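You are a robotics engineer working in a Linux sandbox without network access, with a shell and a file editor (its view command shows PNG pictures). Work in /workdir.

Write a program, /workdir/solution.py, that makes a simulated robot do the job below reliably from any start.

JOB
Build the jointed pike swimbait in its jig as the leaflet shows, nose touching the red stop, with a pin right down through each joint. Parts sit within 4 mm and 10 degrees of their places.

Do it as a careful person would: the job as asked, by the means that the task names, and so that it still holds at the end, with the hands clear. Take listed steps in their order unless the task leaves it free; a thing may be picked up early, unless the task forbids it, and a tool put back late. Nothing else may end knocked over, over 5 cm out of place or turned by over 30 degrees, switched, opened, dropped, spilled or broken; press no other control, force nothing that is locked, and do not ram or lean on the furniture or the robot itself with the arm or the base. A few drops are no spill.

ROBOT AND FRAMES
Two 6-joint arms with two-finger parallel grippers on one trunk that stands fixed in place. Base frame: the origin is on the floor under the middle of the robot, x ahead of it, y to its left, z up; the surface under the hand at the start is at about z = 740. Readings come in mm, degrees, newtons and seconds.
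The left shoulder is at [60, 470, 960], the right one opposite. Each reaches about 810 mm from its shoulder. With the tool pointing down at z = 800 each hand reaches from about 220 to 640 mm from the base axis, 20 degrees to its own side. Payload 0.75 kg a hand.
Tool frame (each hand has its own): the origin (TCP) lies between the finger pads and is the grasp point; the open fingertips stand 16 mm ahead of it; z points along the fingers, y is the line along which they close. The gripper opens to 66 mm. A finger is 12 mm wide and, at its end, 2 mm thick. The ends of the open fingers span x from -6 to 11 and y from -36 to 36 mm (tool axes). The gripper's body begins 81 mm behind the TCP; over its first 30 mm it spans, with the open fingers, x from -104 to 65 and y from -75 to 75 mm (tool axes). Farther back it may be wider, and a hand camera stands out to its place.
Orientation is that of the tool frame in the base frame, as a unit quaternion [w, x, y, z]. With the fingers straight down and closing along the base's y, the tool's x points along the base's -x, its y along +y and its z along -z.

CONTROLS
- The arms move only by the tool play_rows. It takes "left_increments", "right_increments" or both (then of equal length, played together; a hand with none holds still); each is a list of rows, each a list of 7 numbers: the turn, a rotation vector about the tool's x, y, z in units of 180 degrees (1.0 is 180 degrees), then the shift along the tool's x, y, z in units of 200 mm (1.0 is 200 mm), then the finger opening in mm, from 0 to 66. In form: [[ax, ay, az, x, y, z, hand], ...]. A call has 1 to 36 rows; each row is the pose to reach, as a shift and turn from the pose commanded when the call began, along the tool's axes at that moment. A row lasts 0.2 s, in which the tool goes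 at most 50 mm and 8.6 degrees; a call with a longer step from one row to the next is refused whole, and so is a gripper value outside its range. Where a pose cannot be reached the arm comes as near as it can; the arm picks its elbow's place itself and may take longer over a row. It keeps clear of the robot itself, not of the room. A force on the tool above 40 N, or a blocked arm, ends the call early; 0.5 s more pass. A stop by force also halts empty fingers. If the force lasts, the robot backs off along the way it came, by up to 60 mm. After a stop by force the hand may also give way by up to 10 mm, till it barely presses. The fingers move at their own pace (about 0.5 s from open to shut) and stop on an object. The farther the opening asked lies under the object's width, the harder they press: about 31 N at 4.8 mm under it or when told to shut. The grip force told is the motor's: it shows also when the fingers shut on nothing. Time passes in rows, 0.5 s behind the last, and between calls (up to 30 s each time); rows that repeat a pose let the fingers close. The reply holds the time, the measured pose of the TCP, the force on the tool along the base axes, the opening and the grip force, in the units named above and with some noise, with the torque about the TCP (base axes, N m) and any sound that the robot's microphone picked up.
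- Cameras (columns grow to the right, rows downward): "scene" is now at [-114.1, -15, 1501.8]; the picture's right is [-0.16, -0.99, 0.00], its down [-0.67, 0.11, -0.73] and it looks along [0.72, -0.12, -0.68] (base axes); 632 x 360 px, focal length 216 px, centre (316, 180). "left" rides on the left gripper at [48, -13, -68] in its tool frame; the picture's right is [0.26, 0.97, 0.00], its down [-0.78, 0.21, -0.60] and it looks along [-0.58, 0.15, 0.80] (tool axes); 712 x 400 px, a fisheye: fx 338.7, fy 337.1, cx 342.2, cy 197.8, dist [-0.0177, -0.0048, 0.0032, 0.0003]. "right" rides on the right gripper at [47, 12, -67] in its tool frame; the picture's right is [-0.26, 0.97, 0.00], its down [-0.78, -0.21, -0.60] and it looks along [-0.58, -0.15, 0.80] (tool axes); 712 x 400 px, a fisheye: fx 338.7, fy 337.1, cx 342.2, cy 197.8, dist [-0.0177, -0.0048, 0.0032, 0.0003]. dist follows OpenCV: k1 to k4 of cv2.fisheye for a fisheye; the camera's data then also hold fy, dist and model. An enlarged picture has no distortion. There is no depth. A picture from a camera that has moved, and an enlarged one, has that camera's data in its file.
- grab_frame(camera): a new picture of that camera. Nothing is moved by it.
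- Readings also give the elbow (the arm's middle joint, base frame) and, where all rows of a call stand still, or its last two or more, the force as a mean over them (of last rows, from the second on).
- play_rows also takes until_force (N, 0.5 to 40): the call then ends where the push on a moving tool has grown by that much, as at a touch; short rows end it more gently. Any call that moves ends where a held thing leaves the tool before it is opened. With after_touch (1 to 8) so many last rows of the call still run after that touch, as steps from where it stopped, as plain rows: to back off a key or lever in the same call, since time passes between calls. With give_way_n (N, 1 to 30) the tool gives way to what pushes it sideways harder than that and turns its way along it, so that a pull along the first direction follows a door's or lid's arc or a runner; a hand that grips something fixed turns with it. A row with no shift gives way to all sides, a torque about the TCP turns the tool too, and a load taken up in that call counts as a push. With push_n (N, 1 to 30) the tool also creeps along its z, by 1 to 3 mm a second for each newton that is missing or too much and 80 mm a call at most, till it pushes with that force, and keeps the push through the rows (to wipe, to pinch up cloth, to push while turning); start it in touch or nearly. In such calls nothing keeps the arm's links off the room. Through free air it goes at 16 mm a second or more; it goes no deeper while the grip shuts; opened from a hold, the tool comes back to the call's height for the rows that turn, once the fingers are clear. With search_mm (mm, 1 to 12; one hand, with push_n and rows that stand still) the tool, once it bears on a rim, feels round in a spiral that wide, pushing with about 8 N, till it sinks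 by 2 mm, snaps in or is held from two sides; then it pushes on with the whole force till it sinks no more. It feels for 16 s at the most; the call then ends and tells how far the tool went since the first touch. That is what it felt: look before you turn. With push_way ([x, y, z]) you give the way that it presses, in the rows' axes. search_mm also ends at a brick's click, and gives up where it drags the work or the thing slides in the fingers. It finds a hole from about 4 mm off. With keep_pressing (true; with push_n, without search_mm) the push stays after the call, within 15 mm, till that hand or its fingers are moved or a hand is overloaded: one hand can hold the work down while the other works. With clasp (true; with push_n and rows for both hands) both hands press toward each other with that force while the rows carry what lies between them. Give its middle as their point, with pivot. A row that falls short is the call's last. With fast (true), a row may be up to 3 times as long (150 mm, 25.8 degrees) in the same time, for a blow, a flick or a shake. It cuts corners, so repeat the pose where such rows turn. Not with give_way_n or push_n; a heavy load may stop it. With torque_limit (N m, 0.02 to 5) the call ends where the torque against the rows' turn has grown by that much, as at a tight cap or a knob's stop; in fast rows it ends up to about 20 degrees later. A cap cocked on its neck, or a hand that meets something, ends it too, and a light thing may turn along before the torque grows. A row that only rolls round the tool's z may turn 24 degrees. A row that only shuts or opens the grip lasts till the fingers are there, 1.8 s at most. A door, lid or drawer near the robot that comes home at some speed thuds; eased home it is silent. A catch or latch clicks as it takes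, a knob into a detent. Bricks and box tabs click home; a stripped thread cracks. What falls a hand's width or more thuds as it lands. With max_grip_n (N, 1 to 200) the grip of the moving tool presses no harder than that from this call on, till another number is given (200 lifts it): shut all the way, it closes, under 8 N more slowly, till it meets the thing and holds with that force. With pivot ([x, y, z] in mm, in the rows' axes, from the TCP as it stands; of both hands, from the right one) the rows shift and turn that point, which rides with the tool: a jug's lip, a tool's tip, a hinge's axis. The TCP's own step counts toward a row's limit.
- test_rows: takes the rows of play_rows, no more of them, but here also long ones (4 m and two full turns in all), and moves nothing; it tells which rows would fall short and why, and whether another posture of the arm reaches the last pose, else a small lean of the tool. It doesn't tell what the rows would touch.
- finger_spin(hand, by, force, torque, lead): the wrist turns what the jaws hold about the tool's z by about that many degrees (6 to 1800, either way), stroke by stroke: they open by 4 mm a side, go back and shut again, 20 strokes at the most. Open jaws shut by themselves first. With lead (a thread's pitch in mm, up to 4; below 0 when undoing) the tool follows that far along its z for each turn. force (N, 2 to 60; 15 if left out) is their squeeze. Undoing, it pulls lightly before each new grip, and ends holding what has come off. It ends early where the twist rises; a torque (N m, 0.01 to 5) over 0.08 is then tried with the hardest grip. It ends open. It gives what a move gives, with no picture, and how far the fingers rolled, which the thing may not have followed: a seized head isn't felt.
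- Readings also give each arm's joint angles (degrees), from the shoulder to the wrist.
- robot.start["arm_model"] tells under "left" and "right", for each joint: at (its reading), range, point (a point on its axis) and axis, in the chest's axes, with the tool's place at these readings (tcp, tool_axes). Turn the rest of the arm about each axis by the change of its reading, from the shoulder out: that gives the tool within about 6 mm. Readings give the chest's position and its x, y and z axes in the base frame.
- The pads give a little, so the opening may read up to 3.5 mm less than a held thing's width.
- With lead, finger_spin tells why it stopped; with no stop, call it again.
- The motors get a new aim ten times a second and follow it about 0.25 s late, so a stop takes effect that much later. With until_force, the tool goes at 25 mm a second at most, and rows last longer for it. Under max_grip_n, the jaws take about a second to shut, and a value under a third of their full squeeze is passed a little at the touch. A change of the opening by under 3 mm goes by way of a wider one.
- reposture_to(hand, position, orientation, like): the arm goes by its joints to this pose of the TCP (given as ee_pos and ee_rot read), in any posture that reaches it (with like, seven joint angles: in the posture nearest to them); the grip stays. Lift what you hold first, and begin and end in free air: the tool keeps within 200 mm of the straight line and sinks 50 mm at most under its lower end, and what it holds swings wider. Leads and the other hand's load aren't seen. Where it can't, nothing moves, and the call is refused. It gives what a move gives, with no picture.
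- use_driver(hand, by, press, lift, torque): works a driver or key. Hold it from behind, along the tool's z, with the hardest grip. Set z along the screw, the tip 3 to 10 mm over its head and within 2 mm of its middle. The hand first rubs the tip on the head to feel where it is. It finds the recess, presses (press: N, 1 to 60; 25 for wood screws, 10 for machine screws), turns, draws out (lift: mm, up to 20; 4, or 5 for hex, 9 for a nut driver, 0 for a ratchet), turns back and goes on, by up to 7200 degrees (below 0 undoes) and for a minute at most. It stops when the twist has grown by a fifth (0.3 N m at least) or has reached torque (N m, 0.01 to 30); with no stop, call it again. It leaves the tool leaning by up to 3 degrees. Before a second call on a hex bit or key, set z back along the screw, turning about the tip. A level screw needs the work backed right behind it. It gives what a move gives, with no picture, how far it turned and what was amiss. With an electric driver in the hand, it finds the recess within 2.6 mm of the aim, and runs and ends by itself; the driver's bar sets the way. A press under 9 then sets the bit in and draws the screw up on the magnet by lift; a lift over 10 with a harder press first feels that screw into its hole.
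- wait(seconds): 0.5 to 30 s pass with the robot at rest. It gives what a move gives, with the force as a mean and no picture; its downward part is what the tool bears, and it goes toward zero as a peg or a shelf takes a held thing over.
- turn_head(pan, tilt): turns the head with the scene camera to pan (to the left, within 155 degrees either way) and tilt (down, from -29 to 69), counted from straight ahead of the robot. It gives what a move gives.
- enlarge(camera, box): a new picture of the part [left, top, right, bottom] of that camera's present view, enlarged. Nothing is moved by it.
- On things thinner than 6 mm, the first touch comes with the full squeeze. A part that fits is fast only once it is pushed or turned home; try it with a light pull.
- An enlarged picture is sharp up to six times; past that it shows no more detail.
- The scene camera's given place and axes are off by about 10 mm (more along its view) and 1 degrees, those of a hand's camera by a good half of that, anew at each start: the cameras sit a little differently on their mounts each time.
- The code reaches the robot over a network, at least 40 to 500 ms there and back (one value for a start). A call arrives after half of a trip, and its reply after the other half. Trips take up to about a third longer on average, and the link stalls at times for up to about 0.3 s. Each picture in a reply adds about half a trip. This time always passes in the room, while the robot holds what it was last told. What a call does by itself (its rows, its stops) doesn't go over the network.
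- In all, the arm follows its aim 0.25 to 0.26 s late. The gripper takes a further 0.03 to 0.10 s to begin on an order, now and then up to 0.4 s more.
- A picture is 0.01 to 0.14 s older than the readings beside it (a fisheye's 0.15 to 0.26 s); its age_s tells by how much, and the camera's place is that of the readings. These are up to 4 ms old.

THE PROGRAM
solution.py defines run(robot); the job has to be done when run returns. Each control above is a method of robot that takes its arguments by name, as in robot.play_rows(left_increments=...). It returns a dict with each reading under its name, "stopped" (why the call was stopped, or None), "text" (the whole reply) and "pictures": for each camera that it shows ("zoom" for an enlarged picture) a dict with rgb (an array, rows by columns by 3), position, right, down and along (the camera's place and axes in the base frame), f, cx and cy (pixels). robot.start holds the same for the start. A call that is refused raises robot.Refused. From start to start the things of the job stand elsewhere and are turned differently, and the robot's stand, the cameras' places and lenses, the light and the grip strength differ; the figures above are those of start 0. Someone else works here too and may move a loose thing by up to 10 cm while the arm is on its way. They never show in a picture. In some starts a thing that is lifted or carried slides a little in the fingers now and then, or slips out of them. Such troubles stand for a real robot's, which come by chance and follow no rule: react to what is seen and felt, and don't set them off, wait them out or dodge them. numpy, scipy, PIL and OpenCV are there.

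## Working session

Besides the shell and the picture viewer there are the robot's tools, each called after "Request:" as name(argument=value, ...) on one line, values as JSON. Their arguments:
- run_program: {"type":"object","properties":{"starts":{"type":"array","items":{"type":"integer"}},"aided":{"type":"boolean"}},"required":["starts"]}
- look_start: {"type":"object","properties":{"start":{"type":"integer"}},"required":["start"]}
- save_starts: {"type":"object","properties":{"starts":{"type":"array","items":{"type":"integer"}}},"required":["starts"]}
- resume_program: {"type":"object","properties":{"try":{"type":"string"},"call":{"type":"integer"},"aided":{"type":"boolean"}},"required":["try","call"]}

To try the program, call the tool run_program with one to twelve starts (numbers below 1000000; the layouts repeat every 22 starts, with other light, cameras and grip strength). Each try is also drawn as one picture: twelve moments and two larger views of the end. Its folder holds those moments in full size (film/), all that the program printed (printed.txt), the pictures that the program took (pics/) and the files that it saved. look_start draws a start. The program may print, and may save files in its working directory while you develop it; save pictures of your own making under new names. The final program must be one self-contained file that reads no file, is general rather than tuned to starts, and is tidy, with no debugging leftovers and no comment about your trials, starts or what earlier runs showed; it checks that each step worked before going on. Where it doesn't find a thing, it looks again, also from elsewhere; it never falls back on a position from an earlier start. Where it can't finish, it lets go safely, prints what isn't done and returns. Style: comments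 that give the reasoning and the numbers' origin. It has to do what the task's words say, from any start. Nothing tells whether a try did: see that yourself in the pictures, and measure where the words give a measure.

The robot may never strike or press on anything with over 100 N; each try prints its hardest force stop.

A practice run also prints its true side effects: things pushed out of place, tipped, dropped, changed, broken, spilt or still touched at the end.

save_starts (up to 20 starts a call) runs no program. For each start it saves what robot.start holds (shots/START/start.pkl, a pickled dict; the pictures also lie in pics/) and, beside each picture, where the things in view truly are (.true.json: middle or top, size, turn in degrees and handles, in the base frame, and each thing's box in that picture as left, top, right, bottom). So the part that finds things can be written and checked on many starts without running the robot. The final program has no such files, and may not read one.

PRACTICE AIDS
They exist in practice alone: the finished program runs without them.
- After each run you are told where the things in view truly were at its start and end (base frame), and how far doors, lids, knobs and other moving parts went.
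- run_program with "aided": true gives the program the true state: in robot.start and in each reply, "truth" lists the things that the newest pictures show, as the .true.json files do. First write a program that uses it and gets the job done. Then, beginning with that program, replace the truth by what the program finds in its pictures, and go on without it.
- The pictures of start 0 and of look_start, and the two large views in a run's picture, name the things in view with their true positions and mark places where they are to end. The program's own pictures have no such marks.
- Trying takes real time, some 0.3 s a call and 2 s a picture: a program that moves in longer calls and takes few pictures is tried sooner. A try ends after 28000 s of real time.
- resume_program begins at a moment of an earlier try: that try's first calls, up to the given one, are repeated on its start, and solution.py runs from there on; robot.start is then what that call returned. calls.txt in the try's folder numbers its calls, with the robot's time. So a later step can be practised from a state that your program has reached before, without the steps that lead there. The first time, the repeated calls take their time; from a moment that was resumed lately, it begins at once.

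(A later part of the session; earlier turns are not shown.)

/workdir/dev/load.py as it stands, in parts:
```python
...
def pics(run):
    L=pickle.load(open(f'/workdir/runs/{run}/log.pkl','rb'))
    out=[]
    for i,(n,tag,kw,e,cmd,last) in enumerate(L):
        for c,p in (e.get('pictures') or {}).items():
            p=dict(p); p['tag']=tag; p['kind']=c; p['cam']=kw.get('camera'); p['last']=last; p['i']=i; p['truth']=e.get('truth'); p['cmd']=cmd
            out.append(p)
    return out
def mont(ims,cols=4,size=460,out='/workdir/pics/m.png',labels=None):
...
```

```bash
cd /workdir; head -92 runs/009_start1/printed.txt
```

```text
move left None cmd [ 300.  420. 1000.] err [ 0.3 -2.  -0.4] [-0.57  0.23  0.11] F [3.0, -1.6, 1.5] w 65.9 None t 2.6
move right None cmd [485.  40. 870.] err [ 0.6 -2.8 -2.2] [-0.56  0.32 -0.24] F [-3.4, -4.2, 1.5] w 66.0 None t 6.9
4  0.06 q [-0.15  0.02  0.19 -0.6   0.5   0.56] pos [ 2.7  -2.27  0.41] cmd [ 0.21 -0.   -0.  ]
4  0.12 q [-0.15  0.02  0.19 -0.6   0.4   0.56] pos [ 2.58 -2.21  0.39] cmd [ 0.42 -0.   -0.  ]
4  0.18 q [-0.15  0.02  0.09 -0.6   0.4   0.56] pos [ 2.48 -2.22  0.49] cmd [ 0.63 -0.01 -0.  ]
4  0.24 q [-0.15  0.02  0.09 -0.6   0.4   0.56] pos [ 2.42 -2.16  0.55] cmd [ 0.84 -0.01 -0.  ]
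4  0.30 q [-0.15  0.02  0.09 -0.6   0.4   0.56] pos [ 2.31 -2.23  0.52] cmd [ 1.05 -0.01 -0.  ]
4  0.36 q [-0.15  0.02  0.09 -0.6   0.4   0.56] pos [ 2.21 -2.24  0.62] cmd [ 1.25 -0.01 -0.  ]
4  0.42 q [-0.15  0.12 -0.01 -0.8   0.9   0.56] pos [ 3.19 -2.39  0.49] cmd [ 1.46 -0.02 -0.01]
4  0.48 q [-0.15  0.12 -0.11 -0.9   1.    0.56] pos [ 3.27 -2.53  0.55] cmd [ 1.67 -0.02 -0.01]
4  0.54 q [-0.15  0.12 -0.11 -0.9   1.    0.56] pos [ 3.22 -2.46  0.6 ] cmd [ 1.88 -0.02 -0.01]
4  0.60 q [-0.15  0.12 -0.11 -0.9   1.    0.56] pos [ 3.22 -2.46  0.6 ] cmd [ 2.09 -0.02 -0.01]
4  0.66 q [-0.15  0.12 -0.11 -0.9   1.    0.56] pos [ 3.22 -2.26  0.74] cmd [ 2.3  -0.03 -0.01]
4  0.72 q [-0.15  0.12 -0.11 -0.9   0.9   0.56] pos [ 3.05 -2.27  0.76] cmd [ 2.51 -0.03 -0.02]
4  0.78 q [-0.15  0.12 -0.11 -1.    1.1   0.56] pos [ 3.89 -2.36  0.78] cmd [ 2.72 -0.03 -0.02]
4  0.84 q [-0.05  0.12 -0.11 -1.1   1.4   0.66] pos [ 4.88 -2.65  0.64] cmd [ 2.93 -0.03 -0.02]
4  0.90 q [-0.05  0.12 -0.11 -1.1   1.4   0.66] pos [ 4.82 -2.58  0.69] cmd [ 3.14 -0.04 -0.02]
4  0.96 q [-0.05  0.22 -0.21 -1.1   1.5   0.66] pos [ 4.87 -2.51  0.65] cmd [ 3.35 -0.04 -0.03]
4  0.90 q [-0.05  0.22 -0.21 -1.1   1.5   0.66] pos [ 4.72 -2.45  0.8 ] cmd [ 3.14 -0.04 -0.02]
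4  0.84 q [-0.05  0.22 -0.21 -1.1   1.5   0.66] pos [ 4.59 -2.39  0.78] cmd [ 2.93 -0.03 -0.02]
4  0.78 q [-0.05  0.22 -0.31 -1.1   1.5   0.66] pos [ 4.54 -2.33  0.84] cmd [ 2.72 -0.03 -0.02]
4  0.72 q [-0.05  0.22 -0.31 -1.1   1.6   0.66] pos [ 4.54 -2.33  0.84] cmd [ 2.51 -0.03 -0.02]
4  0.66 q [-0.05  0.22 -0.31 -1.1   1.6   0.66] pos [ 4.36 -2.2   0.87] cmd [ 2.3  -0.03 -0.01]
4  0.60 q [-0.05  0.22 -0.41 -1.1   1.6   0.66] pos [ 4.18 -2.07  0.91] cmd [ 2.09 -0.02 -0.01]
4  0.54 q [-0.05  0.22 -0.41 -1.1   0.9   0.56] pos [ 2.02 -2.29  1.23] cmd [ 1.88 -0.02 -0.01]
4  0.48 q [-0.05  0.22 -0.41 -1.2   0.9   0.56] pos [ 2.14 -2.36  1.25] cmd [ 1.67 -0.02 -0.01]
4  0.42 q [-0.05  0.32 -0.41 -1.2   0.9   0.66] pos [ 2.16 -2.29  1.37] cmd [ 1.46 -0.02 -0.01]
4  0.36 q [-0.05  0.32 -0.41 -1.2   0.9   0.66] pos [ 2.16 -2.29  1.37] cmd [ 1.25 -0.01 -0.  ]
4  0.30 q [-0.05  0.32 -0.41 -1.    0.8   0.66] pos [ 1.85 -1.96  1.4 ] cmd [ 1.05 -0.01 -0.  ]
4  0.24 q [-0.05  0.32 -0.41 -1.    0.8   0.66] pos [ 1.92 -1.96  1.48] cmd [ 0.84 -0.01 -0.  ]
4  0.18 q [-0.05  0.32 -0.41 -1.    0.8   0.66] pos [ 1.99 -1.96  1.55] cmd [ 0.63 -0.01 -0.  ]
4  0.12 q [-0.05  0.32 -0.41 -1.    0.8   0.66] pos [ 1.99 -1.96  1.55] cmd [ 0.42 -0.   -0.  ]
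4  0.06 q [-0.05  0.32 -0.41 -1.    0.8   0.66] pos [ 2.05 -1.82  1.63] cmd [ 0.21 -0.   -0.  ]
4  0.00 q [-0.05  0.32 -0.41 -1.    0.8   0.66] pos [ 2.05 -1.82  1.63] cmd [-0.  0.  0.]
3  0.15 q [-0.05  0.32 -0.41 -1.    0.8   0.66] pos [ 2.05 -1.82  1.63] cmd [ 0.    0.18 -0.  ]
3  0.30 q [-0.05  0.32 -0.41 -0.7   0.8   0.66] pos [ 2.06 -1.18  1.61] cmd [ 0.    0.36 -0.  ]
3  0.45 q [-0.05  0.32 -0.41 -0.7   0.8   0.66] pos [ 2.08 -1.11  1.74] cmd [ 0.    0.55 -0.  ]
3  0.60 q [-0.05  0.32 -0.41 -0.4   0.8   0.66] pos [ 2.11 -0.76  1.71] cmd [ 0.    0.73 -0.  ]
3  0.75 q [-0.05  0.32 -0.41 -0.4   0.8   0.66] pos [ 2.22 -0.68  1.74] cmd [ 0.    0.91 -0.  ]
3  0.90 q [-0.05  0.32 -0.41 -0.1   0.8   0.66] pos [ 2.63 -0.51  1.76] cmd [ 0.    1.09 -0.  ]
3  1.05 q [-0.05  0.32 -0.41 -0.1   0.8   0.66] pos [ 2.63 -0.51  1.76] cmd [ 0.    1.28 -0.  ]
3  1.20 q [-0.05  0.32 -0.41  0.2   0.8   0.66] pos [ 2.72 -0.16  1.8 ] cmd [ 0.    1.46 -0.01]
3  1.35 q [-0.05  0.32 -0.41  0.3   0.8   0.56] pos [2.83 0.06 1.84] cmd [ 0.    1.64 -0.01]
3  1.50 q [-0.05  0.42 -0.41  0.6   0.8   0.66] pos [2.61 0.32 2.05] cmd [-0.    1.82 -0.01]
3  1.65 q [-0.05  0.42 -0.41  0.6   0.8   0.66] pos [2.73 0.4  2.08] cmd [-0.    2.   -0.01]
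3  1.80 q [-0.05  0.42 -0.41  0.6   0.8   0.56] pos [2.73 0.4  2.08] cmd [-0.01  2.19 -0.01]
3  1.95 q [-0.05  0.42 -0.41  0.9   0.8   0.66] pos [2.7  0.82 2.1 ] cmd [-0.01  2.37 -0.01]
3  2.10 q [-0.05  0.42 -0.41  1.2   0.8   0.66] pos [2.69 1.53 1.98] cmd [-0.02  2.55 -0.02]
3  1.95 q [-0.05  0.42 -0.41  1.4   0.8   0.46] pos [2.67 1.82 1.99] cmd [-0.01  2.37 -0.01]
3  1.80 q [-0.05  0.42 -0.41  0.5   0.6   0.76] pos [2.27 0.29 2.11] cmd [-0.01  2.19 -0.01]
3  1.65 q [-0.05  0.42 -0.41  0.5   0.6   0.76] pos [2.32 0.37 2.06] cmd [-0.    2.   -0.01]
3  1.50 q [-0.05  0.42 -0.41  0.5   0.6   0.76] pos [2.34 0.43 2.19] cmd [-0.    1.82 -0.01]
3  1.35 q [-0.05  0.42 -0.41  0.1   0.6   0.76] pos [ 2.25 -0.06  2.14] cmd [ 0.    1.64 -0.01]
3  1.20 q [-0.05  0.42 -0.11  0.1   0.2   0.76] pos [2.75 0.23 2.48] cmd [ 0.    1.46 -0.01]
3  1.05 q [-0.05  0.42 -0.11  0.1   0.2   0.76] pos [2.88 0.17 2.5 ] cmd [ 0.    1.28 -0.  ]
3  0.90 q [-0.05  0.42 -0.11 -0.4   0.5   0.86] pos [ 3.9  -0.43  2.74] cmd [ 0.    1.09 -0.  ]
3  0.75 q [-0.05  0.42 -0.11 -0.4   0.5   0.86] pos [ 3.83 -0.43  2.67] cmd [ 0.    0.91 -0.  ]
3  0.60 q [ 0.05  0.42 -0.21 -0.3   0.5   0.66] pos [ 3.82 -0.28  2.68] cmd [ 0.    0.73 -0.  ]
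3  0.45 q [ 0.05  0.42 -0.11 -0.2   0.5   0.26] pos [ 3.64 -0.16  2.72] cmd [ 0.    0.55 -0.  ]
3  0.30 q [-0.05  0.42 -0.11 -0.2   0.5   0.26] pos [ 3.64 -0.16  2.72] cmd [ 0.    0.36 -0.  ]
3  0.15 q [-0.05  0.42 -0.21  0.1   0.5  -0.14] pos [3.63 0.13 2.74] cmd [ 0.    0.18 -0.  ]
3  0.00 q [-0.05  0.42 -0.11 -0.5   0.4  -0.04] pos [ 3.38 -0.67  2.7 ] cmd [-0.  0.  0.]
0  0.06 q [-0.05  0.42 -0.21 -0.6   0.4   0.06] pos [ 3.33 -0.95  2.61] cmd [ 0.   0.7 -0. ]
0  0.12 q [-0.05  0.42 -0.21 -0.8   0.4   0.26] pos [ 3.17 -1.1   2.63] cmd [ 0.    1.39 -0.  ]
0  0.18 q [-0.05  0.42 -0.21 -1.1   0.4   0.56] pos [ 3.19 -1.38  2.61] cmd [ 0.01  2.09 -0.01]
0  0.24 q [ 0.05  0.42 -0.21 -1.2   0.4   0.76] pos [ 3.07 -1.46  2.59] cmd [ 0.01  2.78 -0.01]
0  0.30 q [ 0.05  0.42 -0.21 -0.3   0.5   0.06] pos [ 3.29 -0.24  2.65] cmd [ 0.01  3.48 -0.01]
0  0.36 q [ 0.05  0.42 -0.21 -0.3   0.5   0.06] pos [ 3.38 -0.09  2.56] cmd [ 0.02  4.17 -0.02]
0  0.42 q [ 0.05  0.42 -0.21 -0.3   0.5   0.06] pos [ 3.42 -0.01  2.52] cmd [ 0.02  4.87 -0.02]
0  0.48 q [ 0.15  0.42 -0.21 -0.4   0.5   0.06] pos [3.34 1.05 2.46] cmd [ 0.03  5.56 -0.03]
0  0.54 q [ 0.25  0.42 -0.21 -0.7   0.5   0.16] pos [3.11 2.23 2.69] cmd [ 0.04  6.26 -0.04]
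0  0.60 q [ 0.25  0.42 -0.21 -0.7   0.5   0.16] pos [2.99 2.29 2.67] cmd [ 0.04  6.95 -0.04]
0  0.66 q [ 0.35  0.42 -0.21 -1.    0.5   0.56] pos [3.34 3.39 2.46] cmd [ 0.05  7.65 -0.05]
0  0.72 q [ 0.45  0.42 -0.21 -1.    0.5   0.56] pos [3.33 3.53 2.47] cmd [ 0.06  8.34 -0.06]
0  0.78 q [ 0.55  0.42 -0.31 -0.3   0.5   0.16] pos [3.44 5.45 2.5 ] cmd [ 0.07  9.04 -0.07]
0  0.84 q [ 0.55  0.42 -0.31 -0.2   0.6   0.16] pos [3.44 5.45 2.5 ] cmd [ 0.07  9.73 -0.07]
0  0.78 q [ 0.55  0.42 -0.31 -0.2   0.6   0.06] pos [3.36 5.59 2.44] cmd [ 0.07  9.04 -0.07]
0  0.72 q [ 0.55  0.42 -0.31 -0.2   0.6   0.06] pos [3.3  5.66 2.5 ] cmd [ 0.06  8.34 -0.06]
0  0.66 q [ 0.55  0.42 -0.31  0.    0.6  -0.24] pos [3.28 6.08 2.52] cmd [ 0.05  7.65 -0.05]
0  0.60 q [ 0.55  0.42 -0.31  0.1   0.6  -0.34] pos [3.14 6.29 2.51] cmd [ 0.04  6.95 -0.04]
0  0.54 q [ 0.55  0.42 -0.31  0.3   0.6  -0.64] pos [3.18 6.5  2.48] cmd [ 0.04  6.26 -0.04]
0  0.48 q [ 0.55  0.42 -0.31 -1.1   0.6   0.66] pos [3.18 4.8  2.47] cmd [ 0.03  5.56 -0.03]
0  0.42 q [ 0.55  0.52 -0.41 -0.6   0.7   0.36] pos [3.39 5.38 2.55] cmd [ 0.02  4.87 -0.02]
0  0.36 q [ 0.55  0.52 -0.41 -0.4   0.7   0.16] pos [3.36 5.59 2.44] cmd [ 0.02  4.17 -0.02]
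0  0.30 q [ 0.45  0.52 -0.41 -0.2   0.7  -0.04] pos [3.31 5.52 2.49] cmd [ 0.01  3.48 -0.01]
0  0.24 q [ 0.45  0.52 -0.41 -0.2   0.7  -0.04] pos [3.32 5.38 2.48] cmd [ 0.01  2.78 -0.01]
0  0.18 q [ 0.25  0.52 -0.41  0.1   0.7  -0.54] pos [3.4  3.53 2.54] cmd [ 0.01  2.09 -0.01]
0  0.12 q [ 0.25  0.52 -0.41  0.2   0.7  -0.64] pos [3.4  3.53 2.54] cmd [ 0.    1.39 -0.  ]
0  0.06 q [ 0.25  0.52 -0.21 -0.1   0.2  -0.44] pos [3.02 2.77 3.06] cmd [ 0.   0.7 -0. ]
0  0.00 q [ 0.15  0.52 -0.21 -0.7   0.5   0.16] pos [4.02 0.78 2.91] cmd [-0.  0.  0.]
0 -0.06 q [ 0.15  0.52 -0.21 -0.9   0.6   0.26] pos [4.33 0.44 2.88] cmd [-0.  -0.7  0. ]
0 -0.12 q [ 0.15  0.52 -0.31 -0.9   0.7   0.26] pos [4.4  0.44 2.95] cmd [-0.   -1.39  0.  ]
```

```bash
cd /workdir; ls; ls runs dev; cat dev/base.py
```

```text
dev
pics
runs
shots
solution.py
start0
tr.py
dev:
a5.py
a5b.py
base.py
e1.py
e2.py
e3.py
e4.py
e5.py
e6.py
load.py
mont.py
plot.py

runs:
002_start0
003_start0
004_start0
005_start0
006_start0
007_start0
007_start1
007_start2
008_start0
008_start1
008_start2
009_start1
import pickle, time
import numpy as np
import cv2
from scipy.spatial.transform import Rotation as Rot

def quat_R(q):
    return Rot.from_quat([q[1], q[2], q[3], q[0]]).as_matrix()
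def rotvec(R):
    return Rot.from_matrix(R).as_rotvec()
def expm(v):
    return Rot.from_rotvec(v).as_matrix()
def Rz(d):
    c, s = np.cos(np.radians(d)), np.sin(np.radians(d)); return np.array([[c, -s, 0], [s, c, 0], [0, 0, 1]])
def Ry(d):
    c, s = np.cos(np.radians(d)), np.sin(np.radians(d)); return np.array([[c, 0, s], [0, 1, 0], [-s, 0, c]])
def Rx(d):
    c, s = np.cos(np.radians(d)), np.sin(np.radians(d)); return np.array([[1, 0, 0], [0, c, -s], [0, s, c]])
DOWN = np.diag([-1.0, 1.0, -1.0])
np.set_printoptions(precision=2, suppress=True, linewidth=200)
L1, L2, L3, KINK = 305.9, 299.6, 199.7, 11.31
FLANGE = Ry(-90) @ DOWN
LO = np.array([-175, -104, 2, -175, -105, -175.]); HI = np.array([175, 70, 178, 175, 126, 175.])
SIDE = {'left': -1, 'right': 1}
def shoulder(h): return np.array([60.0, -470.0 * SIDE[h], 960.0])
def fk(h, q):
    s = SIDE[h]
    A = Rz(s * q[0]); e1 = 90 - KINK - q[1]
    B = A @ Ry(-(90 - q[1] - q[2]))
    R = B @ Rx(s * q[3]) @ Ry(q[4]) @ Rx(s * q[5]) @ FLANGE
    return R, shoulder(h) + L1 * (A @ Ry(-e1))[:, 0] + L2 * B[:, 0] + L3 * R[:, 2]
def ik(h, R, p):
    s = SIDE[h]
    w = p - L3 * R[:, 2] - shoulder(h)
    d = np.linalg.norm(w)
    if d > L1 + L2 - 0.01 or d < 60: return None
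    az = np.degrees(np.arctan2(w[1], w[0]))
    e1 = np.degrees(np.arcsin(w[2] / d) + np.arccos((L1**2 + d*d - L2**2) / (2*L1*d)))
    bend = 180 - np.degrees(np.arccos((L1**2 + L2**2 - d*d) / (2*L1*L2)))
    M = (Rz(az) @ Ry(bend - e1)).T @ R @ FLANGE.T
    q5 = np.degrees(np.arccos(np.clip(M[0, 0], -1, 1)))
    q4 = np.degrees(np.arctan2(M[1, 0], -M[2, 0])); q6 = np.degrees(np.arctan2(M[0, 1], M[0, 2]))
    return np.array([s * az, 90 - KINK - e1, bend + KINK, s * q4, q5, s * q6])
def ok(q, m=3):
    return q is not None and np.all(q > LO + m) and np.all(q < HI - m) and q[2] > KINK + 15 and q[4] > 10

class Bot:
    def __init__(self, robot):
        self.r = robot
        self.last = robot.start
        self.log = []
        self.cmd = {h: self.pose(h) for h in ('left', 'right')}
        self.grip = {h: min(66.0, robot.start[h + '_width']) for h in ('left', 'right')}
        self.npic = 0
    def pose(self, h):
        return quat_R(self.last[h + '_ee_rot']), np.array(self.last[h + '_ee_pos'], float)
    def call(self, name, tag=None, **kw):
        r = getattr(self.r, name)(**kw)
        if 'left_ee_pos' in r:
            self.last = r
        e = {k: v for k, v in r.items()}
        self.log.append((name, tag, kw, e, dict(self.cmd), {k: v for k, v in self.last.items() if k not in ('pictures', 'text', 'arm_model')}))
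        return r
    def play(self, h, poses, tag=None, quiet=False, **kw):
        while poses:
            R0, p0 = self.cmd[h]
            rows = []
            for R, p in poses[:36]:
                v = rotvec(R0.T @ R)
                if np.linalg.norm(v) > 2.8: break
                rows.append([float(x) for x in np.r_[v / np.pi, R0.T @ (p - p0) / 200, self.grip[h]]])
            self.cmd[h] = poses[len(rows) - 1]
            poses = poses[len(rows):]
            r = self.call('play_rows', tag=tag, **{h + '_increments': rows}, **kw)
            if r['stopped'] or 'out of reach' in r['text']:
                print(r['text']); self.cmd[h] = self.pose(h); break
        Rm, pm = self.pose(h)
        if not quiet: print('move', h, tag, 'cmd', self.cmd[h][1], 'err', pm - self.cmd[h][1], np.degrees(rotvec(Rm @ self.cmd[h][0].T)), 'F', r[h+'_wrist_force'], 'w', r[h+'_width'], r['stopped'], 't', r['time'])
        return r
    def line(self, h, R, p, grip=None, step=25.0, turn=6.0, hold=0, **kw):
        if grip is not None: self.grip[h] = grip
        R0, p0 = self.cmd[h]; p = np.asarray(p, float)
        v = rotvec(R0.T @ R); d = p - p0
        n = int(max(1, np.ceil(np.linalg.norm(d) / step), np.ceil(np.degrees(np.linalg.norm(v)) / turn)))
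        poses = [(R0 @ expm(v * k / n), p0 + d * k / n) for k in range(1, n + 1)]
        for P in poses: assert ok(ik(h, *P), 0), ('line', P, ik(h, *P))
        return self.play(h, poses + [poses[-1]] * hold, **kw)
    def move(self, h, R, p, grip=None, hold=0, arch=0, **kw):
        if grip is not None: self.grip[h] = grip
        p = np.asarray(p, float)
        q0 = ik(h, *self.cmd[h]); q1 = ik(h, R, p)
        assert ok(q1), ('move', p, q1)
        fine = []
        for t in np.linspace(0, 1, 201):
            Rk, pk = fk(h, q0 + (q1 - q0) * t)
            z = self.cmd[h][1][2] * (1 - t) + p[2] * t + arch * min(1, 5 * t, 5 - 5 * t)
            pk[2] = max(pk[2], z)
            fine.append((Rk, pk))
        poses = []; last = fine[0]
        for P in fine[1:]:
            if np.linalg.norm(P[1] - last[1]) > 35 or np.linalg.norm(rotvec(last[0].T @ P[0])) > np.radians(7):
                poses.append(P); last = P
        poses.append((R, p))
        return self.play(h, poses + [poses[-1]] * hold, **kw)
    def save(self):
        pickle.dump(self.log, open('log.pkl', 'wb'))

def cam_R(c):
    return np.array([c['right'], c['down'], c['along']], float).T
def project(c, P):
    q = (np.atleast_2d(P) - np.asarray(c['position'], float)) @ cam_R(c)
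    if c.get('model') == 'fisheye':
        r = np.hypot(q[:, 0], q[:, 1]) + 1e-9
        t = np.arctan2(r, q[:, 2]); k = c['dist']
        td = t * (1 + k[0]*t**2 + k[1]*t**4 + k[2]*t**6 + k[3]*t**8)
        return np.c_[c['f'] * td * q[:, 0] / r + c['cx'], c['fy'] * td * q[:, 1] / r + c['cy']]
    return np.c_[c['f'] * q[:, 0] / q[:, 2] + c['cx'], c['f'] * q[:, 1] / q[:, 2] + c['cy']]
def hand_cam(b, h):
    c0 = b.r.start['pictures'][h]
    R0 = quat_R(b.r.start[h + '_ee_rot']); p0 = np.array(b.r.start[h + '_ee_pos'])
    R, p = b.pose(h)
    c = {k: v for k, v in c0.items() if k != 'rgb'}
    M = R @ R0.T
    c['position'] = p + M @ (np.array(c0['position']) - p0)
    for k in ('right', 'down', 'along'): c[k] = M @ np.array(c0[k])
    return c
def zoom_at(b, h, P, size, tag=None):
    c = hand_cam(b, h)
    u, v = project(c, P)[0]
    s = min(199, max(20, c['f'] * size / 2 / np.linalg.norm(np.asarray(P) - c['position'])))
    u = np.clip(u, s, 712 - s); v = np.clip(v, s, 400 - s)
    return b.call('enlarge', tag=tag, camera=h, box=[int(u - s), int(v - s), int(u - s) + int(2 * s), int(v - s) + int(2 * s)])

HANDPTS = np.array([[x, y, 16] for x in (-6, 11) for y in (-36, 36)] + [[x, y, z] for x in (-104, 65) for y in (-75, 75) for z in (-81, -150)] + [[65, y, -55] for y in (-25, 25)], float)
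def view_pose(b, h, P, az, el, dist, zmin=815, xmax=690):
    """camera sits at azimuth az / elevation el from P"""
    P = np.asarray(P, float); s = SIDE[h]
    d = -np.array([np.cos(np.radians(az)) * np.cos(np.radians(el)), np.sin(np.radians(az)) * np.cos(np.radians(el)), np.sin(np.radians(el))])
    best = None
    for dd in (0, 20, 40, 70, 100):
      for t in ([-0.58, -0.15 * s, 0.80], [-0.7, -0.15 * s, 0.7], [-0.8, -0.15 * s, 0.58]):
        t = np.array(t) / np.linalg.norm(t)
        R0 = Rot.align_vectors([d], [t])[0].as_matrix()
        for roll in range(0, 360, 10):
            R = expm(d * np.radians(roll)) @ R0
            p = P - d * (dist + dd) - R @ np.array([47.5, 12.5 * s, -68])
            q = ik(h, R, p)
            W = HANDPTS @ R.T + p
            if not ok(q, 8) or abs(q[3]) > 100 or W[:, 2].min() < zmin or W[:, 0].max() > xmax: continue
            c = dd * 3 + np.degrees(np.arccos(-R[2, 2])) * 0.5 + abs(q[5] - ik(h, *b.cmd[h])[5]) * 0.05
            if best is None or c < best[0]: best = (c, R, p)
    return best
def view(b, h, P, az, el, dist, size, tag, full=False):
    v = view_pose(b, h, P, az, el, dist)
    if v is None:
        print('no view', tag, az, el); return
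    b.move(h, v[1], v[2], hold=2, arch=40, quiet=True)
    if full: b.call('grab_frame', tag=tag, camera=h)
    if size: zoom_at(b, h, P, size, tag=tag)
```

```bash
cd /workdir; cat dev/load.py; cat tr.py; ls shots/0 shots/0/pics; cat shots/0/pics/000_scene.true.json | head -c 5000
```

```text
import pickle,sys
import numpy as np, cv2
def pics(run):
    L=pickle.load(open(f'/workdir/runs/{run}/log.pkl','rb'))
    out=[]
    for i,(n,tag,kw,e,cmd,last) in enumerate(L):
        for c,p in (e.get('pictures') or {}).items():
            p=dict(p); p['tag']=tag; p['kind']=c; p['cam']=kw.get('camera'); p['last']=last; p['i']=i; p['truth']=e.get('truth'); p['cmd']=cmd
            out.append(p)
    return out
def mont(ims,cols=4,size=460,out='/workdir/pics/m.png',labels=None):
    ims=[cv2.resize(np.ascontiguousarray(im),(size,int(size*im.shape[0]/im.shape[1])),interpolation=cv2.INTER_AREA if size<im.shape[1] else cv2.INTER_CUBIC) for im in ims]
    H=max(im.shape[0] for im in ims)
    m=np.zeros((H*((len(ims)+cols-1)//cols),size*cols,3),np.uint8)
    for i,im in enumerate(ims):
        cv2.putText(im,str(labels[i] if labels else i),(3,14),0,0.5,(255,0,255),1)
        m[(i//cols)*H:(i//cols)*H+im.shape[0],(i%cols)*size:(i%cols+1)*size]=im
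    cv2.imwrite(out,m[:,:,::-1])
import json,glob,pickle
for s in range(20):
    th={}
    for c in ['scene','left','right']:
        d=json.load(open(f'shots/{s}/pics/000_{c}.true.json'))
        for t in d['things']:
            th[(t['name'],tuple(t['centre']))]=t
    st=pickle.load(open(f'shots/{s}/start.pkl','rb'))
    print('start',s,st['left_ee_pos'],st['right_ee_pos'],st['head pan, tilt'],st['chest position'], st['pictures']['scene']['position'])
    for k,t in sorted(th.items()):
        print('   ',t['name'],t['centre'],t.get('size'),t.get('yaw'),t.get('tilt'),t.get('foot_top_z'))
shots/0:
pics
start.pkl

shots/0/pics:
000_left.json
000_left.png
000_left.true.json
000_right.json
000_right.png
000_right.true.json
000_scene.json
000_scene.png
000_scene.true.json
{"time_s": 0.0, "things": [{"name": "pike head", "centre": [379.0, 300.0, 761.0], "size": [74.0, 27.0, 42.0], "yaw": -109.0, "tilt": 0, "foot_top_z": [740.0, 782.0], "box": [210, 244, 231, 254]}, {"name": "pike chest segment", "centre": [467.0, 223.0, 773.0], "size": [62.0, 28.0, 45.0], "yaw": -5.0, "tilt": 0, "foot_top_z": [751.0, 796.0], "box": [236, 215, 246, 232]}, {"name": "pike belly segment", "centre": [389.0, 1.0, 762.0], "size": [57.0, 28.0, 45.0], "yaw": -178.0, "tilt": 0, "foot_top_z": [740.0, 785.0], "box": [293, 228, 301, 244]}, {"name": "pike tail segment", "centre": [585.0, 369.0, 772.0], "size": [56.0, 25.0, 42.0], "yaw": 75.0, "tilt": 0, "foot_top_z": [751.0, 793.0], "box": [203, 206, 215, 212]}, {"name": "hinge pin", "centre": [559.0, -139.0, 772.0], "size": [8.0, 8.0, 42.0], "yaw": -90.0, "tilt": 3, "foot_top_z": [751.0, 794.0]}, {"name": "hinge pin", "centre": [559.0, -209.0, 772.0], "size": [8.0, 8.0, 42.0], "yaw": -90.0, "tilt": 3, "foot_top_z": [751.0, 794.0]}, {"name": "tail fin",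 "centre": [600.0, 72.0, 774.0], "size": [62.0, 7.0, 44.0], "yaw": -90.0, "tilt": 3, "foot_top_z": [751.0, 798.0], "box": [270, 192, 283, 199]}, {"name": "dorsal fin", "centre": [600.0, -22.0, 779.0], "size": [26.0, 4.0, 36.0], "yaw": -90.0, "tilt": 0, "foot_top_z": [761.0, 797.0]}, {"name": "swimbait jig", "centre": [485.0, 47.0, 771.0], "size": [285.0, 70.0, 40.0], "yaw": -90.0, "tilt": 0, "foot_top_z": [751.0, 791.0], "box": [249, 206, 318, 229]}, {"name": "swimbait board", "centre": [530.0, 50.0, 756.0], "size": [680.0, 240.0, 33.0], "yaw": -90.0, "tilt": 0, "foot_top_z": [740.0, 773.0], "box": [198, 185, 364, 247]}, {"name": "black lead", "centre": [521.0, -415.0, 742.0], "corners": [[440.0, -396.0, 742.0], [438.0, -437.0, 742.0], [624.0, -435.0, 747.0], [624.0, -395.0, 747.0]], "top_z": 747.0, "box": [371, 184, 395, 215]}]}
```

View /workdir/start0/pics/000_scene.png

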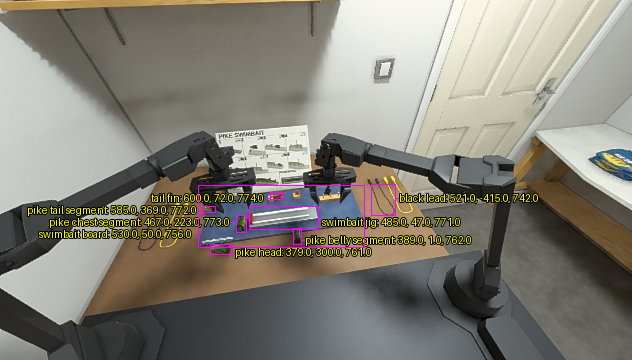

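```bash
cd /workdir; python3 tr.py | grep -E "start|pike" | cut -c1-150
```

```text
start 0 [315.9, 160.6, 1059.9] [335.4, -109.7, 1004.5] [-9.2, 42.8] [0.1, 0.1, 959.9] [-114.1  -15.  1501.8]
    pike belly segment [389.0, 1.0, 762.0] [57.0, 28.0, 45.0] -178.0 0 [740.0, 785.0]
    pike chest segment [467.0, 223.0, 773.0] [62.0, 28.0, 45.0] -5.0 0 [751.0, 796.0]
    pike head [379.0, 300.0, 761.0] [74.0, 27.0, 42.0] -109.0 0 [740.0, 782.0]
    pike tail segment [585.0, 369.0, 772.0] [56.0, 25.0, 42.0] 75.0 0 [751.0, 793.0]
start 1 [333.7, 116.5, 1037.5] [389.4, -240.4, 1049.1] [24.5, 59.0] [0.1, 0.2, 959.9] [-138.2   31.4 1477.9]
    pike belly segment [442.0, -223.0, 773.0] [57.0, 28.0, 45.0] 150.0 0 [751.0, 796.0]
    pike chest segment [609.0, 330.0, 773.0] [62.0, 28.0, 45.0] -9.0 0 [751.0, 796.0]
    pike head [455.0, 333.0, 772.0] [74.0, 27.0, 42.0] -76.0 0 [751.0, 793.0]
    pike tail segment [519.0, 341.0, 772.0] [56.0, 25.0, 42.0] -115.0 0 [751.0, 793.0]
start 2 [374.5, 185.8, 1017.7] [371.1, -190.7, 1015.0] [18.4, 54.4] [0.1, -0.1, 959.9] [-129.6   25.8 1484.2]
    pike belly segment [382.0, 155.0, 765.0] [57.0, 28.0, 45.0] -25.0 17 [736.0, 795.0]
    pike chest segment [607.0, 276.0, 773.0] [62.0, 28.0, 45.0] -134.0 0 [751.0, 796.0]
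    pike head [588.0, 174.0, 772.0] [74.0, 27.0, 42.0] 177.0 0 [751.0, 793.0]
    pike tail segment [526.0, 433.0, 751.0] [56.0, 25.0, 42.0] 34.0 90 [737.0, 766.0]
start 3 [328.3, 131.3, 1016.1] [362.9, -206.8, 1033.8] [-12.0, 55.1] [0.1, 0.0, 960.0] [-128.1  -16.8 1483.1]
    pike belly segment [440.0, -220.0, 773.0] [57.0, 28.0, 45.0] 14.0 0 [751.0, 796.0]
    pike chest segment [484.0, 357.0, 773.0] [62.0, 28.0, 45.0] 95.0 0 [751.0, 796.0]
    pike head [402.0, 339.0, 771.0] [74.0, 27.0, 42.0] 150.0 18 [739.0, 803.0]
    pike tail segment [447.0, 267.0, 772.0] [56.0, 25.0, 42.0] -49.0 0 [751.0, 793.0]
start 4 [326.5, 135.1, 1033.2] [334.0, -112.2, 989.3] [7.9, 60.8] [-0.0, 0.2, 960.0] [-134.6   10.  1475.5]
    pike belly segment [373.0, 193.0, 762.0] [57.0, 28.0, 45.0] -39.0 0 [740.0, 785.0]
    pike chest segment [562.0, 203.0, 773.0] [62.0, 28.0, 45.0] 66.0 0 [751.0, 796.0]
    pike head [387.0, 75.0, 765.0] [74.0, 27.0, 42.0] -167.0 8 [739.0, 791.0]
    pike tail segment [500.0, 429.0, 772.0] [56.0, 25.0, 42.0] -30.0 0 [751.0, 793.0]
start 5 [338.5, 100.5, 1016.5] [303.8, -181.8, 1071.4] [-3.4, 58.1] [-0.0, 0.0, 960.1] [-130.4   -4.6 1479. ]
    pike belly segment [625.0, -256.0, 773.0] [57.0, 28.0, 45.0] -64.0 0 [751.0, 796.0]
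    pike chest segment [575.0, 177.0, 773.0] [62.0, 28.0, 45.0] -109.0 0 [751.0, 796.0]
    pike head [530.0, 284.0, 772.0] [74.0, 27.0, 42.0] -102.0 0 [751.0, 793.0]
    pike tail segment [476.0, 426.0, 761.0] [56.0, 25.0, 42.0] -83.0 0 [740.0, 782.0]
start 6 [343.8, 79.4, 1007.1] [403.5, -228.6, 997.8] [0.6, 40.7] [-0.1, 0.0, 959.9] [-1.1090e+02  1.0000e+00  1.5055e+03]
    pike belly segment [550.0, -278.0, 773.0] [57.0, 28.0, 45.0] -83.0 0 [751.0, 796.0]
    pike chest segment [556.0, 302.0, 773.0] [62.0, 28.0, 45.0] -5.0 0 [751.0, 796.0]
    pike head [369.0, 293.0, 752.0] [74.0, 27.0, 42.0] 55.0 92 [735.0, 769.0]
    pike tail segment [395.0, 129.0, 761.0] [56.0, 25.0, 42.0] 99.0 0 [740.0, 782.0]
start 7 [343.1, 84.6, 1027.6] [305.1, -738.7, 1077.6] [-3.7, 42.7] [-0.1, 0.1, 959.9] [-113.    -6.1 1502.1]
    pike belly segment [629.0, -263.0, 773.0] [57.0, 28.0, 45.0] -1.0 0 [751.0, 796.0]
    pike chest segment [624.0, 370.0, 773.0] [62.0, 28.0, 45.0] -8.0 0 [751.0, 796.0]
    pike head [446.0, 310.0, 772.0] [74.0, 27.0, 42.0] 139.0 0 [751.0, 793.0]
    pike tail segment [382.0, 202.0, 763.0] [56.0, 25.0, 42.0] 11.0 7 [738.0, 787.0]
start 8 [347.8, 59.0, 964.5] [363.0, -252.7, 1034.7] [10.2, 54.0] [-0.2, -0.0, 960.1] [-126.3   14.5 1484.7]
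    pike belly segment [385.0, -34.0, 766.0] [57.0, 28.0, 45.0] 5.0 21 [735.0, 797.0]
    pike chest segment [478.0, 366.0, 766.0] [62.0, 28.0, 45.0] -71.0 17 [735.0, 797.0]
    pike head [385.0, 85.0, 761.0] [74.0, 27.0, 42.0] -127.0 0 [740.0, 782.0]
    pike tail segment [625.0, 121.0, 772.0] [56.0, 25.0, 42.0] 125.0 0 [751.0, 793.0]
start 9 [346.7, 66.7, 1030.1] [375.3, -269.1, 1057.5] [-2.2, 47.1] [0.2, -0.1, 960.1] [-117.3   -3.4 1495. ]
    pike belly segment [595.0, -254.0, 773.0] [57.0, 28.0, 45.0] 10.0 0 [751.0, 796.0]
    pike chest segment [606.0, 225.0, 773.0] [62.0, 28.0, 45.0] -43.0 0 [751.0, 796.0]
    pike head [329.0, 71.0, 752.0] [74.0, 27.0, 42.0] 127.0 90 [736.0, 769.0]
    pike tail segment [616.0, 305.0, 772.0] [56.0, 25.0, 42.0] -118.0 0 [751.0, 793.0]
start 10 [327.0, 134.4, 988.8] [365.7, -201.0, 1031.2] [0.2, 55.3] [0.0, 0.0, 960.0] [-1.2660e+02  2.0000e-01  1.4828e+03]
    pike belly segment [441.0, -239.0, 773.0] [57.0, 28.0, 45.0] -97.0 0 [751.0, 796.0]
    pike chest segment [488.0, 433.0, 754.0] [62.0, 28.0, 45.0] 23.0 90 [740.0, 768.0]
    pike head [556.0, 422.0, 761.0] [74.0, 27.0, 42.0] 30.0 0 [740.0, 782.0]
    pike tail segment [414.0, 298.0, 772.0] [56.0, 25.0, 42.0] -161.0 0 [751.0, 793.0]
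start 11 [317.9, 155.0, 1058.0] [269.1, -105.8, 1081.5] [-4.6, 52.8] [-0.1, 0.1, 960.0] [-123.8   -6.7 1486.4]
    pike belly segment [374.0, -109.0, 762.0] [57.0, 28.0, 45.0] 102.0 0 [740.0, 785.0]
    pike chest segment [390.0, 219.0, 762.0] [62.0, 28.0, 45.0] -96.0 0 [740.0, 785.0]
    pike head [542.0, 358.0, 772.0] [74.0, 27.0, 42.0] -123.0 0 [751.0, 793.0]
    pike tail segment [445.0, 352.0, 772.0] [56.0, 25.0, 42.0] -168.0 0 [751.0, 793.0]
start 12 [331.5, 122.9, 1052.9] [266.2, -112.0, 1081.0] [11.3, 57.0] [-0.2, 0.0, 960.0] [-130.3   15.3 1480.5]
    pike belly segment [458.0, -197.0, 773.0] [57.0, 28.0, 45.0] 14.0 0 [751.0, 796.0]
    pike chest segment [387.0, 66.0, 762.0] [62.0, 28.0, 45.0] -85.0 0 [740.0, 785.0]
    pike head [374.0, 257.0, 762.0] [74.0, 27.0, 42.0] 27.0 16 [731.0, 793.0]
    pike tail segment [619.0, 375.0, 772.0] [56.0, 25.0, 42.0] -97.0 0 [751.0, 793.0]
start 13 [269.6, 106.7, 1066.1] [304.6, -179.4, 1063.6] [-10.3, 54.5] [0.2, 0.0, 960.1] [-127.   -14.5 1483.9]
    pike belly segment [377.0, -9.0, 762.0] [57.0, 28.0, 45.0] 105.0 0 [740.0, 785.0]
    pike chest segment [593.0, 187.0, 773.0] [62.0, 28.0, 45.0] -168.0 0 [751.0, 796.0]
    pike head [388.0, 190.0, 761.0] [74.0, 27.0, 42.0] -95.0 0 [740.0, 782.0]
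    pike tail segment [526.0, 362.0, 772.0] [56.0, 25.0, 42.0] 47.0 0 [751.0, 793.0]
start 14 [326.6, 135.7, 1006.3] [327.3, -132.7, 1030.1] [4.1, 44.4] [-0.0, 0.1, 960.1] [-114.6    6.7 1499.3]
    pike belly segment [462.0, -167.0, 773.0] [57.0, 28.0, 45.0] -158.0 0 [751.0, 796.0]
    pike chest segment [609.0, 249.0, 773.0] [62.0, 28.0, 45.0] 28.0 0 [751.0, 796.0]
    pike head [563.0, 397.0, 772.0] [74.0, 27.0, 42.0] 90.0 0 [751.0, 793.0]
    pike tail segment [382.0, 182.0, 761.0] [56.0, 25.0, 42.0] 31.0 0 [740.0, 782.0]
start 15 [314.3, 163.4, 1053.6] [272.3, -96.2, 1084.9] [3.4, 52.9] [0.1, 0.1, 960.0] [-123.8    4.9 1486.3]
    pike belly segment [385.0, 31.0, 762.0] [57.0, 28.0, 45.0] -169.0 0 [740.0, 785.0]
    pike chest segment [522.0, 270.0, 773.0] [62.0, 28.0, 45.0] 71.0 0 [751.0, 796.0]
    pike head [642.0, 346.0, 772.0] [74.0, 27.0, 42.0] 132.0 0 [751.0, 793.0]
    pike tail segment [372.0, 176.0, 761.0] [56.0, 25.0, 42.0] -134.0 0 [740.0, 782.0]
start 16 [369.8, 194.2, 991.3] [331.4, -711.2, 1058.4] [11.8, 56.3] [0.0, -0.1, 959.9] [-127.4   16.6 1477.9]
    pike belly segment [372.0, 95.0, 762.0] [57.0, 28.0, 45.0] -109.0 0 [740.0, 785.0]
    pike chest segment [572.0, 289.0, 773.0] [62.0, 28.0, 45.0] -9.0 0 [751.0, 796.0]
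    pike head [407.0, 291.0, 772.0] [74.0, 27.0, 42.0] 54.0 0 [751.0, 793.0]
    pike tail segment [607.0, 371.0, 772.0] [56.0, 25.0, 42.0] -136.0 0 [751.0, 793.0]
start 17 [276.7, 84.2, 1048.4] [264.7, -116.3, 1073.9] [-1.4, 40.2] [-0.1, 0.0, 960.0] [-110.6   -2.3 1506.2]
    pike belly segment [368.0, -11.0, 762.0] [57.0, 28.0, 45.0] 29.0 0 [740.0, 785.0]
    pike chest segment [633.0, 348.0, 773.0] [62.0, 28.0, 45.0] -179.0 0 [751.0, 796.0]
    pike head [615.0, 177.0, 772.0] [74.0, 27.0, 42.0] 123.0 0 [751.0, 793.0]
    pike tail segment [461.0, 240.0, 772.0] [56.0, 25.0, 42.0] -57.0 0 [751.0, 793.0]
start 18 [332.1, 122.1, 1038.8] [319.6, -150.7, 1030.8] [-12.2, 53.1] [-0.1, -0.1, 959.8] [-125.8  -17.6 1486. ]
    pike belly segment [364.0, 84.0, 753.0] [57.0, 28.0, 45.0] -108.0 90 [739.0, 768.0]
    pike chest segment [538.0, 409.0, 762.0] [62.0, 28.0, 45.0] 165.0 0 [740.0, 785.0]
    pike head [370.0, 156.0, 752.0] [74.0, 27.0, 42.0] -80.0 90 [736.0, 769.0]
    pike tail segment [417.0, 341.0, 772.0] [56.0, 25.0, 42.0] -68.0 0 [751.0, 793.0]
start 19 [332.5, 121.5, 1020.4] [274.8, -88.7, 1072.9] [-1.5, 42.7] [0.0, -0.2, 960.1] [-112.9   -2.5 1502.1]
    pike belly segment [380.0, -3.0, 762.0] [57.0, 28.0, 45.0] -105.0 0 [740.0, 785.0]
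    pike chest segment [471.0, 361.0, 773.0] [62.0, 28.0, 45.0] -125.0 0 [751.0, 796.0]
    pike head [587.0, 369.0, 772.0] [74.0, 27.0, 42.0] 106.0 0 [751.0, 793.0]
    pike tail segment [389.0, 97.0, 761.0] [56.0, 25.0, 42.0] 151.0 0 [740.0, 782.0]
```

```bash
cd /workdir; cat > /tmp/m.py <<'E'
import sys; sys.path.insert(0,'dev')
from load import *
P=pics('005_start0')
idx=[int(x) for x in sys.argv[3:]]
mont([P[i]['rgb'] for i in idx],int(sys.argv[1]),int(sys.argv[2]),labels=idx)
E
python3 /tmp/m.py 4 480 0 1 2 3 4 5 6 7 8 9 10 11
```

```text
(no output)
```

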